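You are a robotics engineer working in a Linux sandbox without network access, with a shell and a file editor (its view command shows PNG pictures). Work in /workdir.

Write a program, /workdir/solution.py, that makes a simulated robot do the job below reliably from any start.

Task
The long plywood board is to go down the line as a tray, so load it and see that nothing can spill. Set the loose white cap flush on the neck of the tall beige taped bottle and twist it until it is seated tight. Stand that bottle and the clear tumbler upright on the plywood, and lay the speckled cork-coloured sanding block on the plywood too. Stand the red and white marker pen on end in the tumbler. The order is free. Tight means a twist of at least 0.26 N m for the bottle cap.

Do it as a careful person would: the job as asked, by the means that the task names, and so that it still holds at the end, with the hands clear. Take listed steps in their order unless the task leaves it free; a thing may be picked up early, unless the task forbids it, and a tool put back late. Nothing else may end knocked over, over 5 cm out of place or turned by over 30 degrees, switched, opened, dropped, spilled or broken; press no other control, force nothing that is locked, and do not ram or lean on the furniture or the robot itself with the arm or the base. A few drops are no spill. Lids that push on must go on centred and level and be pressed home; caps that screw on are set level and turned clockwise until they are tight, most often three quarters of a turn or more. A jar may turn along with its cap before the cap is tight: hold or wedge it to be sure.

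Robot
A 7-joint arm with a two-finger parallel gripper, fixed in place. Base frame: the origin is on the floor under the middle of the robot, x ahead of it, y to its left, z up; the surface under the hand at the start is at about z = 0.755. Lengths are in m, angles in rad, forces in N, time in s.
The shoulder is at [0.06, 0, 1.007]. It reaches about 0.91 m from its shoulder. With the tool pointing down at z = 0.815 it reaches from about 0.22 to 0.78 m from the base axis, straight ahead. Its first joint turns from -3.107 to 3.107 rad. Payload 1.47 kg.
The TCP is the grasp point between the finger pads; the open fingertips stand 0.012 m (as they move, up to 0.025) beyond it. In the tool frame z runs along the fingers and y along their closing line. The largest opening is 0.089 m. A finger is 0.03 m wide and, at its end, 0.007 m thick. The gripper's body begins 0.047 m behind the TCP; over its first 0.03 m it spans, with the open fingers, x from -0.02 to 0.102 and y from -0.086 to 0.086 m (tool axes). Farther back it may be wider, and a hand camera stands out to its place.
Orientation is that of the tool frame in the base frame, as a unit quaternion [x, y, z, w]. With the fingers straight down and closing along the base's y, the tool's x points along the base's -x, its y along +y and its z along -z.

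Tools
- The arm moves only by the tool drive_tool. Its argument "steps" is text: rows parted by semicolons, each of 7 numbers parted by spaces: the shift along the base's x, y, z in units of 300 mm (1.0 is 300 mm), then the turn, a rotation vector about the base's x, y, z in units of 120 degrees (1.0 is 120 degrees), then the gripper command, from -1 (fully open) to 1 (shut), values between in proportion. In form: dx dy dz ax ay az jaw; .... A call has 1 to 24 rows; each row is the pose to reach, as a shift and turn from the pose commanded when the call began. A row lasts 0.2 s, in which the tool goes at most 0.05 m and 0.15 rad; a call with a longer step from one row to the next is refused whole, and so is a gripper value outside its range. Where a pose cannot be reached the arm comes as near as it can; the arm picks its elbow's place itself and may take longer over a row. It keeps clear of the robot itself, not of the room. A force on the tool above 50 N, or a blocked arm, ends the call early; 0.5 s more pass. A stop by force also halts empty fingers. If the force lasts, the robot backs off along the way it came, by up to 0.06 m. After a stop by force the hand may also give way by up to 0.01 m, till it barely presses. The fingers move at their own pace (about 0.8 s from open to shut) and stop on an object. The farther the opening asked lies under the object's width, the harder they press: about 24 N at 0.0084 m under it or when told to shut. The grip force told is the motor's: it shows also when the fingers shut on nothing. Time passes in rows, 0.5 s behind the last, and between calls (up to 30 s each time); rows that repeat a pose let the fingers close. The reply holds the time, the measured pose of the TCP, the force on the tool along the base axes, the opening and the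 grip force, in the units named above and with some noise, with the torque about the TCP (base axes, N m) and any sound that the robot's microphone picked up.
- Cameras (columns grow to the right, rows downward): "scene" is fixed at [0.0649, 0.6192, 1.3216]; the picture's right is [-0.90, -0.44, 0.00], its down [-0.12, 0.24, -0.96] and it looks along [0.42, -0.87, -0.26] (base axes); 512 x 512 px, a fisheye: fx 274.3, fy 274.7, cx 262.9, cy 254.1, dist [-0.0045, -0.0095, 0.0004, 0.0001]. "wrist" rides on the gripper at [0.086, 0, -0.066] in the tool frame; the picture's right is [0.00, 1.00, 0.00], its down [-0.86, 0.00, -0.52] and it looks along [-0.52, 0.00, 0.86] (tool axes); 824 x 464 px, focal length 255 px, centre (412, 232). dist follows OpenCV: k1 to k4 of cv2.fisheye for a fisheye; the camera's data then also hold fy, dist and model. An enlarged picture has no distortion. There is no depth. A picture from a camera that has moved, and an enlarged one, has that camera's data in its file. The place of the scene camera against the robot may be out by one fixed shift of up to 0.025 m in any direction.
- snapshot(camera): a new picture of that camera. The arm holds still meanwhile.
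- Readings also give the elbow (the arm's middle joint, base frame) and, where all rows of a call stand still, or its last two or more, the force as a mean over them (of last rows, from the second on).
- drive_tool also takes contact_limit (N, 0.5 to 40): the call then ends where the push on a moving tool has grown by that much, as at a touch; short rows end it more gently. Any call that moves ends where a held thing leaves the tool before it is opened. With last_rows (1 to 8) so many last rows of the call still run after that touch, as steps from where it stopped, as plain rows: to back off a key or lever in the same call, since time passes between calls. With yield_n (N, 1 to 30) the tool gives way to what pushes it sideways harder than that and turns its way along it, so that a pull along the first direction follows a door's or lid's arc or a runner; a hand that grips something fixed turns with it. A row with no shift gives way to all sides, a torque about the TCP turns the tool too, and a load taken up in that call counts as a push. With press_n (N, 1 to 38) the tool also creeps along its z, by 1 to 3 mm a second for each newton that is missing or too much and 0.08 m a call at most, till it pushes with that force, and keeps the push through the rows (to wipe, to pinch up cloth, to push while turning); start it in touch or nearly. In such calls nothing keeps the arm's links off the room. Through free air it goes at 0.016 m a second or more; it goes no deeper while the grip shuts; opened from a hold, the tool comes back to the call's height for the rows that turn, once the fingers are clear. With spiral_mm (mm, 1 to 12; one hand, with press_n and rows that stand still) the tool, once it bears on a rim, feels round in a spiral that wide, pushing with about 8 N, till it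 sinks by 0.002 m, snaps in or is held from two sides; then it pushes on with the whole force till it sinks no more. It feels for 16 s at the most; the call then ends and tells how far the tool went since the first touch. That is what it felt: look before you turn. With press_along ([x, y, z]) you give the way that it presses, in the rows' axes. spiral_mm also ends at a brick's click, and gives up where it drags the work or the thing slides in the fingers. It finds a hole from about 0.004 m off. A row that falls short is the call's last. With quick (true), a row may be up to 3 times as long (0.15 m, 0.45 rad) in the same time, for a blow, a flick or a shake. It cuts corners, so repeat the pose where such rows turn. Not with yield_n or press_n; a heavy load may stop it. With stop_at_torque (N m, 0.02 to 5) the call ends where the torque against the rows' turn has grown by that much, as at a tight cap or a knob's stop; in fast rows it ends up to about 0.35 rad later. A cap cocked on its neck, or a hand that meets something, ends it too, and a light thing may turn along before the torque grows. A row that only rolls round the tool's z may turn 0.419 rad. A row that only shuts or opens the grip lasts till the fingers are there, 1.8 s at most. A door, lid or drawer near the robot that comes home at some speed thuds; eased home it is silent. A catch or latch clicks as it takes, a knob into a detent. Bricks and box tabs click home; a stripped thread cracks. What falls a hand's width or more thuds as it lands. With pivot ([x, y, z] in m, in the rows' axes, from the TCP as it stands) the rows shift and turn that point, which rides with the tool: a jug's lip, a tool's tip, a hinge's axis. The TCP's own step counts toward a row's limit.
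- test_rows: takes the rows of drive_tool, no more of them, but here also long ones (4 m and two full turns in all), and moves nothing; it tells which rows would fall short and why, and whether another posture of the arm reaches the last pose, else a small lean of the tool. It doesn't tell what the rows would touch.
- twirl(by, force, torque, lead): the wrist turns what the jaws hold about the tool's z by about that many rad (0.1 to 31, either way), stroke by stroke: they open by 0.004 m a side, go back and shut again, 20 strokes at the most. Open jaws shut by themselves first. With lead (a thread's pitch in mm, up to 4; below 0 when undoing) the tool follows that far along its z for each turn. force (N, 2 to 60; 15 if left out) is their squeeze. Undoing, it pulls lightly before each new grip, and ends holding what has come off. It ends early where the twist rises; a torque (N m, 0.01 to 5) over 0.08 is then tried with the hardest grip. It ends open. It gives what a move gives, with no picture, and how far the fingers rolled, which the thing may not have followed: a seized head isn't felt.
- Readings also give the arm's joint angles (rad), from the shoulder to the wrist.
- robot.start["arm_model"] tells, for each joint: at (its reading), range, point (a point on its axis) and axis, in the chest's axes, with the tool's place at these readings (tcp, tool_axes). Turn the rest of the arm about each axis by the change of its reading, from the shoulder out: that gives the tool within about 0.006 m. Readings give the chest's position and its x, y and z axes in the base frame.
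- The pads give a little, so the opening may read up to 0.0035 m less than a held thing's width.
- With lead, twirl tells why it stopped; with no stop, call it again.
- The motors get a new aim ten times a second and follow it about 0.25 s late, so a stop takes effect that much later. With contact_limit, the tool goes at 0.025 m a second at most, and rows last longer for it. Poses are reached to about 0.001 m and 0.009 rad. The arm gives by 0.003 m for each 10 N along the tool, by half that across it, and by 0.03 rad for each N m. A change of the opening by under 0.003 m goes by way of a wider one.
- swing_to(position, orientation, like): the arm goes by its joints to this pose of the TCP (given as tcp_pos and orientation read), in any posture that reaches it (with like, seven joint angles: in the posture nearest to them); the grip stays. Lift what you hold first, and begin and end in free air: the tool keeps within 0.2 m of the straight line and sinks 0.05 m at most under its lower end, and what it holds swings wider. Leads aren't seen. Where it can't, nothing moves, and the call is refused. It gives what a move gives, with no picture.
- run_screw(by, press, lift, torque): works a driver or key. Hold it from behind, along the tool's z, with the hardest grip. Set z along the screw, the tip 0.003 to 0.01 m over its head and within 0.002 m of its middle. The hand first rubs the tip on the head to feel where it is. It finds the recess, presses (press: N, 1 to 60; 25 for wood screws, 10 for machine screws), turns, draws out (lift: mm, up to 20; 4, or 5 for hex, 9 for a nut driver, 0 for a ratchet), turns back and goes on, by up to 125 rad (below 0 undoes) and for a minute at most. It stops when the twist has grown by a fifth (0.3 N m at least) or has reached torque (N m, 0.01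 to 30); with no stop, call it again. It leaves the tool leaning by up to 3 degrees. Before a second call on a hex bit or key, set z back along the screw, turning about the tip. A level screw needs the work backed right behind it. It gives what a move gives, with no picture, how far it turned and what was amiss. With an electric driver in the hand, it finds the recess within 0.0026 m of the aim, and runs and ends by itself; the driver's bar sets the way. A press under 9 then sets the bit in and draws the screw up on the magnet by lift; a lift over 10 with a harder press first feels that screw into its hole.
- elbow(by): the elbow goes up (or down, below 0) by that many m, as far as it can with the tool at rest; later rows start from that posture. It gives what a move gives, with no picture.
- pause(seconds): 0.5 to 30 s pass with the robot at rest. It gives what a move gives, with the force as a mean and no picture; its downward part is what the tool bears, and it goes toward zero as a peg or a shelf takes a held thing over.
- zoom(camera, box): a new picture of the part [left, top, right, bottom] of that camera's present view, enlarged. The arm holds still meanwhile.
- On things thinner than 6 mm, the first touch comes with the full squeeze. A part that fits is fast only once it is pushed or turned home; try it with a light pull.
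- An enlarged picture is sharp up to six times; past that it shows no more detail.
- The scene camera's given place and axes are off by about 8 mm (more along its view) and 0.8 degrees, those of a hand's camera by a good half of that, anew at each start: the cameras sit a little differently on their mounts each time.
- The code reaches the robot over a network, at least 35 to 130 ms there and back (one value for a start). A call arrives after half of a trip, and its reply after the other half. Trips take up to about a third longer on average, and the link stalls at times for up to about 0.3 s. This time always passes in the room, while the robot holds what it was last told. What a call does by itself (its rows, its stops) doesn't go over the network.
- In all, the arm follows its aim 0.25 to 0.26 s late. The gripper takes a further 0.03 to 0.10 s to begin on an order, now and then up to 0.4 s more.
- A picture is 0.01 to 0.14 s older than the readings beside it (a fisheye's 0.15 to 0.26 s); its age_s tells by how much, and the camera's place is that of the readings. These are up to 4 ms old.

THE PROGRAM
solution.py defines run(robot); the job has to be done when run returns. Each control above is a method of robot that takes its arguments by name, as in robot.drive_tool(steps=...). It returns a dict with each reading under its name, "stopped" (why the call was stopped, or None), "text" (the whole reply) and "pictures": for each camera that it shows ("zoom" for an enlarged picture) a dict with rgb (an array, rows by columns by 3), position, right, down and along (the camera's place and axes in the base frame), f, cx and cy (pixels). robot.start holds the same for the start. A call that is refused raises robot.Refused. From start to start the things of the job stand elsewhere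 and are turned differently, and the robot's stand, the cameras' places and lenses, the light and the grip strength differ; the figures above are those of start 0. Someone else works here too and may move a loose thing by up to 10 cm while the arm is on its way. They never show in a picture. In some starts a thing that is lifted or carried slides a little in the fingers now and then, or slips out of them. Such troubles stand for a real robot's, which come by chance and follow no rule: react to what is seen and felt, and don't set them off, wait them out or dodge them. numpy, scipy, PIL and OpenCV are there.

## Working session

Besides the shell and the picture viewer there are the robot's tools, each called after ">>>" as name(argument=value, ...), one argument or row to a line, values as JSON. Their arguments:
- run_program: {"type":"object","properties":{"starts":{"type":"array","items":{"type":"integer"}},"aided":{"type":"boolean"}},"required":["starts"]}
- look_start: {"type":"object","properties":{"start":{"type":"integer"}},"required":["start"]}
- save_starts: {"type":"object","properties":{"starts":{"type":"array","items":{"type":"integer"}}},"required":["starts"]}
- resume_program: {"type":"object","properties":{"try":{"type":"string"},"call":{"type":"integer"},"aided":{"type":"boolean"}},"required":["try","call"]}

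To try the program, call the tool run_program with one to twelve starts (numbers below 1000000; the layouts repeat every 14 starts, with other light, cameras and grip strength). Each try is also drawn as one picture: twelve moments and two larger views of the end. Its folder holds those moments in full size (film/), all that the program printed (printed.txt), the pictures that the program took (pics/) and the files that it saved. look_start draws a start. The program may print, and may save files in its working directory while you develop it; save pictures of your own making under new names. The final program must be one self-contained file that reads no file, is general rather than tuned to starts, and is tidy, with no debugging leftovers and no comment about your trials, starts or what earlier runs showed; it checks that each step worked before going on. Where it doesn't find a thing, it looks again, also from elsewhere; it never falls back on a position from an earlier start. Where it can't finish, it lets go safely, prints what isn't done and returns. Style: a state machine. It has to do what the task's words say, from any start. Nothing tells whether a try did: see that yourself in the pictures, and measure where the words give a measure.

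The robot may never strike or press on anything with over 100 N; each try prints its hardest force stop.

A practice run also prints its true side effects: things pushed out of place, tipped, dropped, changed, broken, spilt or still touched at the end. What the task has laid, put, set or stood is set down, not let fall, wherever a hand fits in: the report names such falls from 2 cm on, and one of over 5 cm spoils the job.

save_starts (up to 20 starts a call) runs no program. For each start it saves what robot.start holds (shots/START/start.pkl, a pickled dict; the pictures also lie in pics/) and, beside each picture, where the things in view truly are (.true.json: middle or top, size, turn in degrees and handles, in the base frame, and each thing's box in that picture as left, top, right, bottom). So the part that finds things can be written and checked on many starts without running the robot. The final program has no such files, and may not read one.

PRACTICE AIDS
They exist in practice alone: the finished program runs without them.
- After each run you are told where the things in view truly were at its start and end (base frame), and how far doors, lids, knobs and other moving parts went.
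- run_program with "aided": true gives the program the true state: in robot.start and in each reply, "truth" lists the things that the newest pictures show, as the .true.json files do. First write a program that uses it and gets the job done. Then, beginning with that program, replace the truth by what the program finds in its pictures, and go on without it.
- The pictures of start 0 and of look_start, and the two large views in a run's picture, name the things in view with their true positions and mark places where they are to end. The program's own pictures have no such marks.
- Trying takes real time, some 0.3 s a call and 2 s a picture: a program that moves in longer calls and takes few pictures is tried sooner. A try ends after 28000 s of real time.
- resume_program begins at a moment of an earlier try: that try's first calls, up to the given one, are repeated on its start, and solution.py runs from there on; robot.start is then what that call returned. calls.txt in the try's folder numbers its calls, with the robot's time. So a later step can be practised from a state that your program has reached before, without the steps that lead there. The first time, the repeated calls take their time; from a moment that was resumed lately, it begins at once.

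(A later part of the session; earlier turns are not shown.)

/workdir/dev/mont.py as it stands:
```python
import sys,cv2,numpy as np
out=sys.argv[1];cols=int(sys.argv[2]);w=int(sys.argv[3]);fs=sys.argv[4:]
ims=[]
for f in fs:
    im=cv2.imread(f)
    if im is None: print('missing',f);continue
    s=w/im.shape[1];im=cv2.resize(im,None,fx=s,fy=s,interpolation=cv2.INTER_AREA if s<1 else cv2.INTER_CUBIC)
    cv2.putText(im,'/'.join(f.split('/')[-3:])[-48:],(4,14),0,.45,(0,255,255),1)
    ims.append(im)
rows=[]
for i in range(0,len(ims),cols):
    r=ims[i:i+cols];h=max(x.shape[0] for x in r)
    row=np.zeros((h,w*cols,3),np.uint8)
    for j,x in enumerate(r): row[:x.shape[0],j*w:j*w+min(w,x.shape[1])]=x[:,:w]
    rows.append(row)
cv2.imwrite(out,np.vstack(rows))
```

View /tmp/m.png

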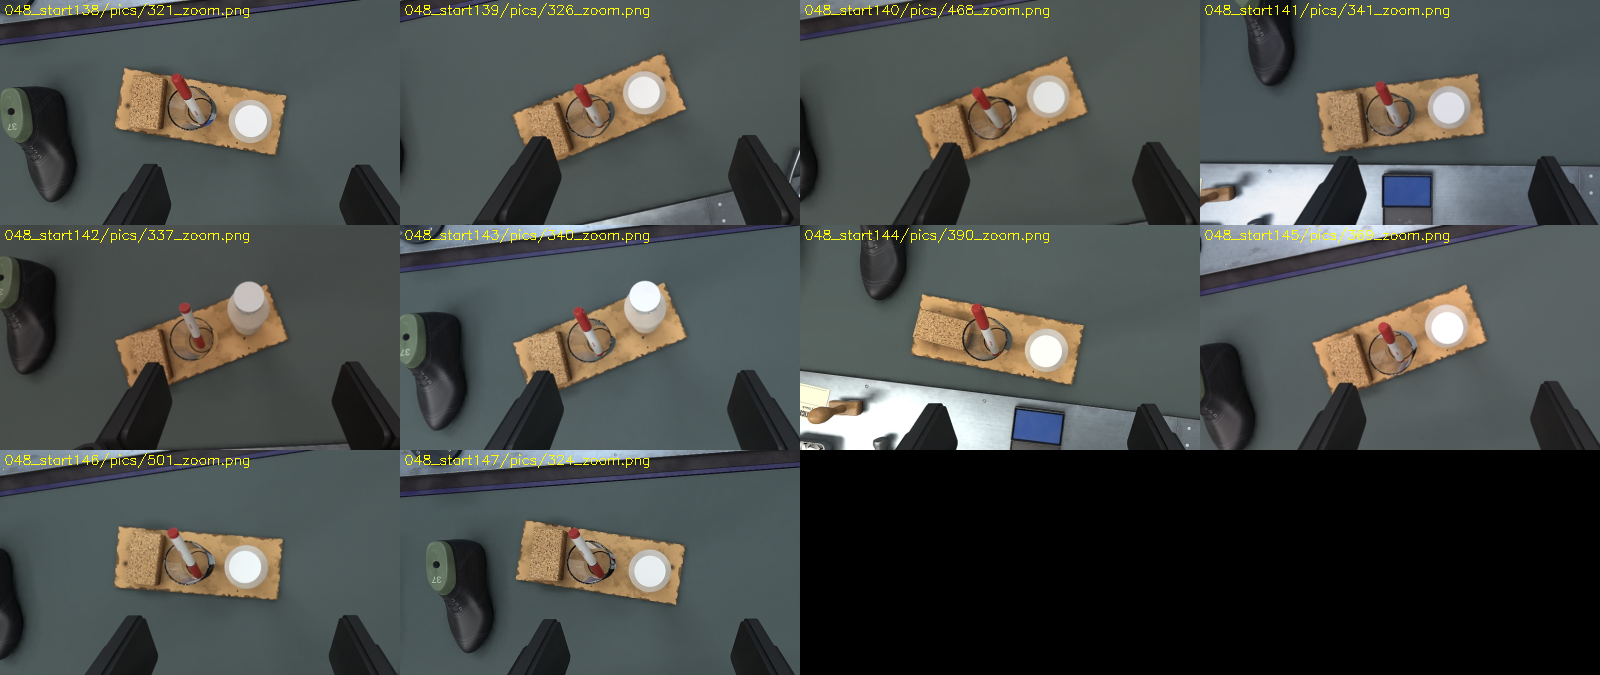

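>>> run_program(
  starts=[148,149,150,151,152,153,154,155,156,157],
)

```text
start 148: the program ran to its end; ended at 458 s after 281 calls; force stops 0; side effects: none; picture: runs/049_start148/film.png
truly, at the start (base frame, m): taped bottle middle [0.521, 0.145, 0.881], turned -129.0 degrees; sanding block middle [0.171, 0.472, 0.77], turned 143.0 degrees; long plywood offcut middle [0.474, 0.714, 0.75], turned 71.0 degrees; tumbler middle [0.293, 0.18, 0.801], turned -20.0 degrees; marker pen middle [0.069, 0.596, 0.764], turned 147.0 degrees
truly, at the end (base frame, m): taped bottle middle [0.582, 0.677, 0.879], turned -149.0 degrees; sanding block middle [0.37, 0.751, 0.768], turned 67.0 degrees; long plywood offcut middle [0.474, 0.714, 0.75], turned 71.0 degrees; tumbler middle [0.473, 0.711, 0.799], turned 92.0 degrees; marker pen middle [0.478, 0.721, 0.825], turned 64.0 degrees; bottle cap middle [0.582, 0.677, 1.002], turned -152.0 degrees
truly, parts that move: pliers handle turns from 0 (shut) to 30 (open) degrees: 0 at the start, 0 to 0 on the way, 0 at the end
The cap took a twist of 0.41 N m.

start 149: the program ran to its end; ended at 458 s after 278 calls; force stops 0; side effects: none; picture: runs/049_start149/film.png
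truly, at the start (base frame, m): taped bottle middle [0.516, 0.112, 0.881], turned -45.0 degrees; sanding block middle [0.235, 0.479, 0.77], turned 143.0 degrees; long plywood offcut middle [0.493, 0.552, 0.75], turned -115.0 degrees; tumbler middle [0.368, 0.203, 0.801], turned 1.0 degrees; marker pen middle [0.132, 0.603, 0.764], turned 147.0 degrees; bottle cap middle [0.479, 0.158, 0.763], turned 135.0 degrees
truly, at the end (base frame, m): taped bottle middle [0.594, 0.504, 0.879], turned -60.0 degrees; sanding block middle [0.392, 0.597, 0.768], turned 61.0 degrees; long plywood offcut middle [0.493, 0.552, 0.75], turned -115.0 degrees; tumbler middle [0.488, 0.543, 0.799], turned 20.0 degrees; marker pen middle [0.497, 0.55, 0.825], turned 47.0 degrees; bottle cap middle [0.594, 0.504, 1.001], turned -157.0 degrees; ink pad middle [0.316, 0.356, 0.763], turned 135.0 degrees
truly, parts that move: pliers handle turns from 0 (shut) to 30 (open) degrees: 0 at the start, 0 to 0 on the way, 0 at the end
The cap took a twist of 0.37 N m.

start 150: the program ran to its end; ended at 465 s after 278 calls; force stops 0; side effects: none; picture: runs/049_start150/film.png
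truly, at the start (base frame, m): taped bottle middle [0.411, -0.268, 0.881], turned -68.0 degrees; sanding block middle [0.523, 0.392, 0.77], turned -101.0 degrees; long plywood offcut middle [0.683, 0.208, 0.75], turned -180.0 degrees; tumbler middle [0.533, 0.089, 0.801], turned -91.0 degrees; marker pen middle [0.52, 0.549, 0.764], turned 102.0 degrees; bottle cap middle [0.45, -0.011, 0.763], turned 90.0 degrees; ink pad middle [0.475, 0.244, 0.763], turned 90.0 degrees
truly, at the end (base frame, m): taped bottle middle [0.685, 0.097, 0.879], turned -84.0 degrees; sanding block middle [0.684, 0.319, 0.768], turned -176.0 degrees; long plywood offcut middle [0.683, 0.208, 0.75], turned -180.0 degrees; tumbler middle [0.684, 0.209, 0.799], turned -83.0 degrees; marker pen middle [0.702, 0.217, 0.829], turned -158.0 degrees; bottle cap middle [0.685, 0.097, 1.002], turned 149.0 degrees; ink pad middle [0.475, 0.244, 0.763], turned 90.0 degrees
truly, parts that move: pliers handle turns from 0 (shut) to 30 (open) degrees: 0 at the start, 0 to 0 on the way, 0 at the end
The cap took a twist of 0.42 N m.

start 151: the program ran to its end; ended at 469 s after 284 calls; force stops 0; side effects: none; picture: runs/049_start151/film.png
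truly, at the start (base frame, m): taped bottle middle [0.374, -0.237, 0.881], turned 138.0 degrees; sanding block middle [0.387, 0.221, 0.77], turned -82.0 degrees; long plywood offcut middle [0.746, 0.097, 0.75], turned 179.0 degrees; tumbler middle [0.228, -0.069, 0.801], turned 5.0 degrees; marker pen middle [0.397, 0.377, 0.764], turned 94.0 degrees; shoe hammer middle [0.245, 0.29, 0.767], turned 94.0 degrees; ink pad middle [0.325, 0.081, 0.763], turned 90.0 degrees; rubber stamp middle [0.35, 0.496, 0.794], turned 95.0 degrees
truly, at the end (base frame, m): taped bottle middle [0.744, -0.012, 0.879], turned 115.0 degrees; sanding block middle [0.747, 0.207, 0.768], turned -175.0 degrees; long plywood offcut middle [0.746, 0.097, 0.75], turned 179.0 degrees; tumbler middle [0.745, 0.096, 0.799], turned 174.0 degrees; marker pen middle [0.757, 0.092, 0.825], turned 1.0 degrees; bottle cap middle [0.744, -0.012, 1.002], turned 162.0 degrees
truly, parts that move: pliers handle turns from 0 (shut) to 30 (open) degrees: 0 at the start, 0 to 0 on the way, 0 at the end
The cap took a twist of 0.35 N m.

start 152: the program ran to its end; ended at 583 s after 352 calls; force stops 0; side effects: none; picture: runs/049_start152/film.png
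truly, at the start (base frame, m): taped bottle middle [0.324, -0.368, 0.881], turned -29.0 degrees; sanding block middle [0.355, 0.183, 0.77], turned 98.0 degrees; long plywood offcut middle [0.741, 0.022, 0.75], turned 163.0 degrees; tumbler middle [0.223, -0.128, 0.801], turned -169.0 degrees; marker pen middle [0.37, 0.343, 0.764], turned 102.0 degrees
truly, at the end (base frame, m): taped bottle middle [0.71, -0.082, 0.879], turned -25.0 degrees; sanding block middle [0.775, 0.128, 0.768], turned -13.0 degrees; long plywood offcut middle [0.741, 0.022, 0.75], turned 163.0 degrees; tumbler middle [0.744, 0.023, 0.799], turned 8.0 degrees; marker pen middle [0.755, 0.023, 0.825], turned 8.0 degrees; bottle cap middle [0.71, -0.082, 1.002], turned -176.0 degrees
truly, parts that move: pliers handle turns from 0 (shut) to 30 (open) degrees: 0 at the start, 0 to 0 on the way, 0 at the end
The cap took a twist of 0.35 N m.

start 153: the program ran to its end; ended at 568 s after 347 calls; force stops 0; side effects: none; picture: runs/049_start153/film.png
truly, at the start (base frame, m): taped bottle middle [0.468, 0.064, 0.881], turned -50.0 degrees; sanding block middle [0.189, 0.455, 0.77], turned 143.0 degrees; long plywood offcut middle [0.593, 0.469, 0.75], turned 54.0 degrees; tumbler middle [0.424, 0.24, 0.801], turned -23.0 degrees; marker pen middle [0.086, 0.578, 0.764], turned 147.0 degrees
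truly, at the end (base frame, m): taped bottle middle [0.682, 0.405, 0.879], turned -59.0 degrees; sanding block middle [0.503, 0.533, 0.768], turned 50.0 degrees; long plywood offcut middle [0.593, 0.469, 0.75], turned 54.0 degrees; tumbler middle [0.591, 0.468, 0.799], turned -15.0 degrees; marker pen middle [0.6, 0.476, 0.824], turned -142.0 degrees; bottle cap middle [0.682, 0.405, 1.002], turned -147.0 degrees
truly, parts that move: pliers handle turns from 0 (shut) to 30 (open) degrees: 0 at the start, 0 to 0 on the way, 0 at the end
PICK: the marker is not where it was
The cap took a twist of 0.37 N m.

start 154: the program ran to its end; ended at 578 s after 348 calls; force stops 0; side effects: none; picture: runs/049_start154/film.png
truly, at the start (base frame, m): taped bottle middle [0.515, 0.113, 0.881], turned -154.0 degrees; sanding block middle [0.142, 0.501, 0.77], turned 143.0 degrees; long plywood offcut middle [0.619, 0.521, 0.75], turned -123.0 degrees; tumbler middle [0.281, 0.231, 0.801], turned 92.0 degrees; marker pen middle [0.063, 0.612, 0.764], turned 95.0 degrees
truly, at the end (base frame, m): taped bottle middle [0.71, 0.461, 0.879], turned 153.0 degrees; sanding block middle [0.524, 0.58, 0.768], turned 51.0 degrees; long plywood offcut middle [0.619, 0.521, 0.75], turned -123.0 degrees; tumbler middle [0.616, 0.521, 0.799], turned -3.0 degrees; marker pen middle [0.629, 0.533, 0.829], turned 45.0 degrees; bottle cap middle [0.71, 0.461, 1.001], turned 157.0 degrees
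truly, parts that move: pliers handle turns from 0 (shut) to 30 (open) degrees: 0 at the start, 0 to 0 on the way, 0 at the end
The cap took a twist of 0.41 N m.

start 155: the program ran to its end; ended at 502 s after 318 calls; force stops 0; side effects: none; picture: runs/049_start155/film.png
truly, at the start (base frame, m): taped bottle middle [0.525, 0.03, 0.881], turned -51.0 degrees; sanding block middle [0.219, 0.495, 0.77], turned 143.0 degrees; long plywood offcut middle [0.431, 0.529, 0.75], turned -128.0 degrees; tumbler middle [0.407, 0.244, 0.801], turned 130.0 degrees
truly, at the end (base frame, m): taped bottle middle [0.519, 0.463, 0.879], turned -58.0 degrees; sanding block middle [0.345, 0.6, 0.768], turned 53.0 degrees; long plywood offcut middle [0.431, 0.529, 0.75], turned -128.0 degrees; tumbler middle [0.433, 0.53, 0.799], turned 151.0 degrees; marker pen middle [0.441, 0.538, 0.824], turned 47.0 degrees; bottle cap middle [0.519, 0.463, 1.002], turned -155.0 degrees; ink pad middle [0.301, 0.371, 0.763], turned 135.0 degrees
truly, parts that move: pliers handle turns from 0 (shut) to 30 (open) degrees: 0 at the start, 0 to 0 on the way, 0 at the end
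PICK: the block is not where it was
The cap took a twist of 0.40 N m.

start 156: the program ran to its end; ended at 583 s after 346 calls; force stops 0; side effects: none; picture: runs/049_start156/film.png
truly, at the start (base frame, m): taped bottle middle [0.549, 0.277, 0.881], turned -88.0 degrees; sanding block middle [0.255, 0.558, 0.77], turned 139.0 degrees; long plywood offcut middle [0.578, 0.619, 0.75], turned -117.0 degrees; tumbler middle [0.371, 0.283, 0.801], turned -141.0 degrees; marker pen middle [0.153, 0.653, 0.764], turned 147.0 degrees
truly, at the end (base frame, m): taped bottle middle [0.676, 0.568, 0.879], turned -157.0 degrees; sanding block middle [0.48, 0.67, 0.768], turned -122.0 degrees; long plywood offcut middle [0.578, 0.619, 0.75], turned -117.0 degrees; tumbler middle [0.577, 0.618, 0.799], turned -156.0 degrees; marker pen middle [0.588, 0.632, 0.828], turned -129.0 degrees; bottle cap middle [0.676, 0.568, 1.002], turned 163.0 degrees
truly, parts that move: pliers handle turns from 0 (shut) to 30 (open) degrees: 0 at the start, 0 to 0 on the way, 0 at the end
PICK: the block is not where it was
The cap took a twist of 0.40 N m.

start 157: the program ran to its end; ended at 492 s after 304 calls; force stops 0; side effects: none; picture: runs/049_start157/film.png
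truly, at the start (base frame, m): taped bottle middle [0.374, -0.358, 0.881], turned 32.0 degrees; sanding block middle [0.48, 0.138, 0.77], turned 89.0 degrees; long plywood offcut middle [0.832, 0.008, 0.75], turned -165.0 degrees; tumbler middle [0.427, -0.158, 0.801], turned -47.0 degrees; marker pen middle [0.47, 0.311, 0.764], turned 102.0 degrees
truly, at the end (base frame, m): taped bottle middle [0.861, -0.096, 0.879], turned 7.0 degrees; sanding block middle [0.806, 0.114, 0.768], turned 8.0 degrees; long plywood offcut middle [0.832, 0.008, 0.75], turned -165.0 degrees; tumbler middle [0.832, 0.008, 0.799], turned 23.0 degrees; marker pen middle [0.852, 0.004, 0.83], turned -5.0 degrees; bottle cap middle [0.861, -0.096, 1.002], turned 149.0 degrees
truly, parts that move: pliers handle turns from 0 (shut) to 30 (open) degrees: 0 at the start, 0 to 0 on the way, 0 at the end
The cap took a twist of 0.38 N m.
```

```bash
cd /workdir && fs=""; for s in 148 149 150 151 152 153 154 155 156 157; do f=$(ls runs/049_start$s/pics/*_zoom.png | tail -1); fs="$fs $f"; done; Z=$(ls runs/048_start140/pics/*_zoom.png | sed -n '16p;18p'); python dev/mont.py /tmp/m.png 4 400 $fs $Z; cmp solution.py runs/049_start157/solution.py && cmp solution.py runs/048_start138/solution.py && echo same; cat runs/048_start*/printed.txt runs/049_start*/printed.txt | grep -o "twist of [0-9.]*" | sort | sed -n '1p;$p'
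```

```text
same
twist of 0.35
twist of 0.46
```

View /tmp/m.png

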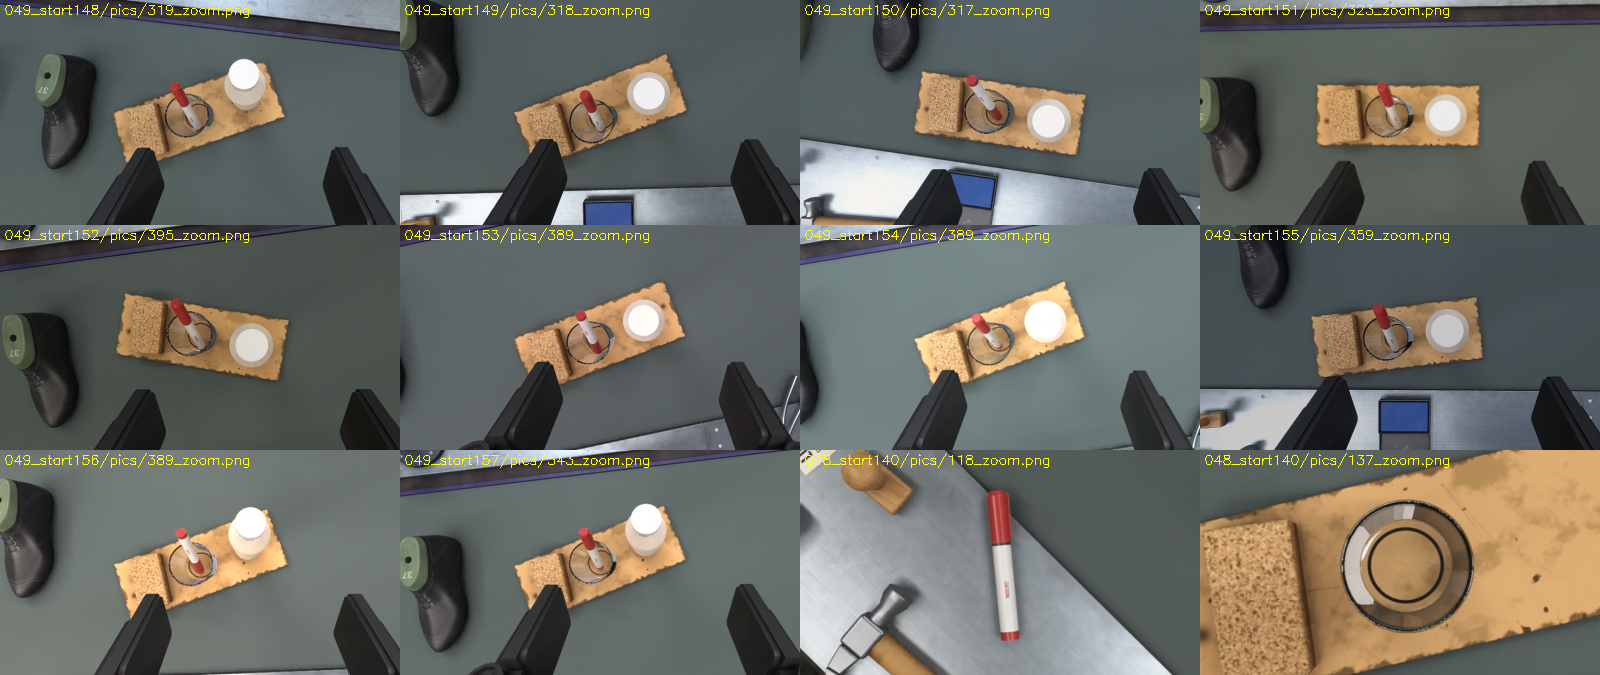

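```bash
cd /workdir && cmp solution.py dev/final_b.py && echo "identical to tested build" && python3 -m py_compile solution.py && wc -l solution.py && grep -n "open(\|pickle\|truth\|np.load\|imread\|imwrite\|\.save(" solution.py; ls; ls -d */ | head -30
```

```text
identical to tested build
1603 solution.py
__pycache__
dev
pics
runs
shots
solution.py
start0
__pycache__/
dev/
pics/
runs/
shots/
start0/
```

```bash
cd /workdir && for f in $(find . -name printed.txt -newer dev/final_b.py | sort); do echo "== $f"; cat $f; done | head -220
```

```text
== ./runs/048_start138/printed.txt
The cap took a twist of 0.38 N m.
== ./runs/048_start139/printed.txt
The cap took a twist of 0.36 N m.
== ./runs/048_start140/printed.txt
DELIVER: a move was stopped: stopped in row 3: the held thing left the tool; the commanded pose is now the measured one
PICK: the marker is no longer in sight
The cap took a twist of 0.40 N m.
== ./runs/048_start141/printed.txt
The cap took a twist of 0.46 N m.
== ./runs/048_start142/printed.txt
PICK: the marker is not where it was
The cap took a twist of 0.37 N m.
== ./runs/048_start143/printed.txt
The cap took a twist of 0.42 N m.
== ./runs/048_start144/printed.txt
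DELIVER: the block slipped out of the fingers
PICK: the tumbler is not where it was
The cap took a twist of 0.38 N m.
== ./runs/048_start145/printed.txt
PICK: the block is not where it was
The cap took a twist of 0.35 N m.
== ./runs/048_start146/printed.txt
PICK: the marker is not where it was
The cap took a twist of 0.38 N m.
== ./runs/048_start147/printed.txt
The cap took a twist of 0.42 N m.
== ./runs/049_start148/printed.txt
The cap took a twist of 0.41 N m.
== ./runs/049_start149/printed.txt
The cap took a twist of 0.37 N m.
== ./runs/049_start150/printed.txt
The cap took a twist of 0.42 N m.
== ./runs/049_start151/printed.txt
The cap took a twist of 0.35 N m.
== ./runs/049_start152/printed.txt
The cap took a twist of 0.35 N m.
== ./runs/049_start153/printed.txt
PICK: the marker is not where it was
The cap took a twist of 0.37 N m.
== ./runs/049_start154/printed.txt
The cap took a twist of 0.41 N m.
== ./runs/049_start155/printed.txt
PICK: the block is not where it was
The cap took a twist of 0.40 N m.
== ./runs/049_start156/printed.txt
PICK: the block is not where it was
The cap took a twist of 0.40 N m.
== ./runs/049_start157/printed.txt
The cap took a twist of 0.38 N m.
```

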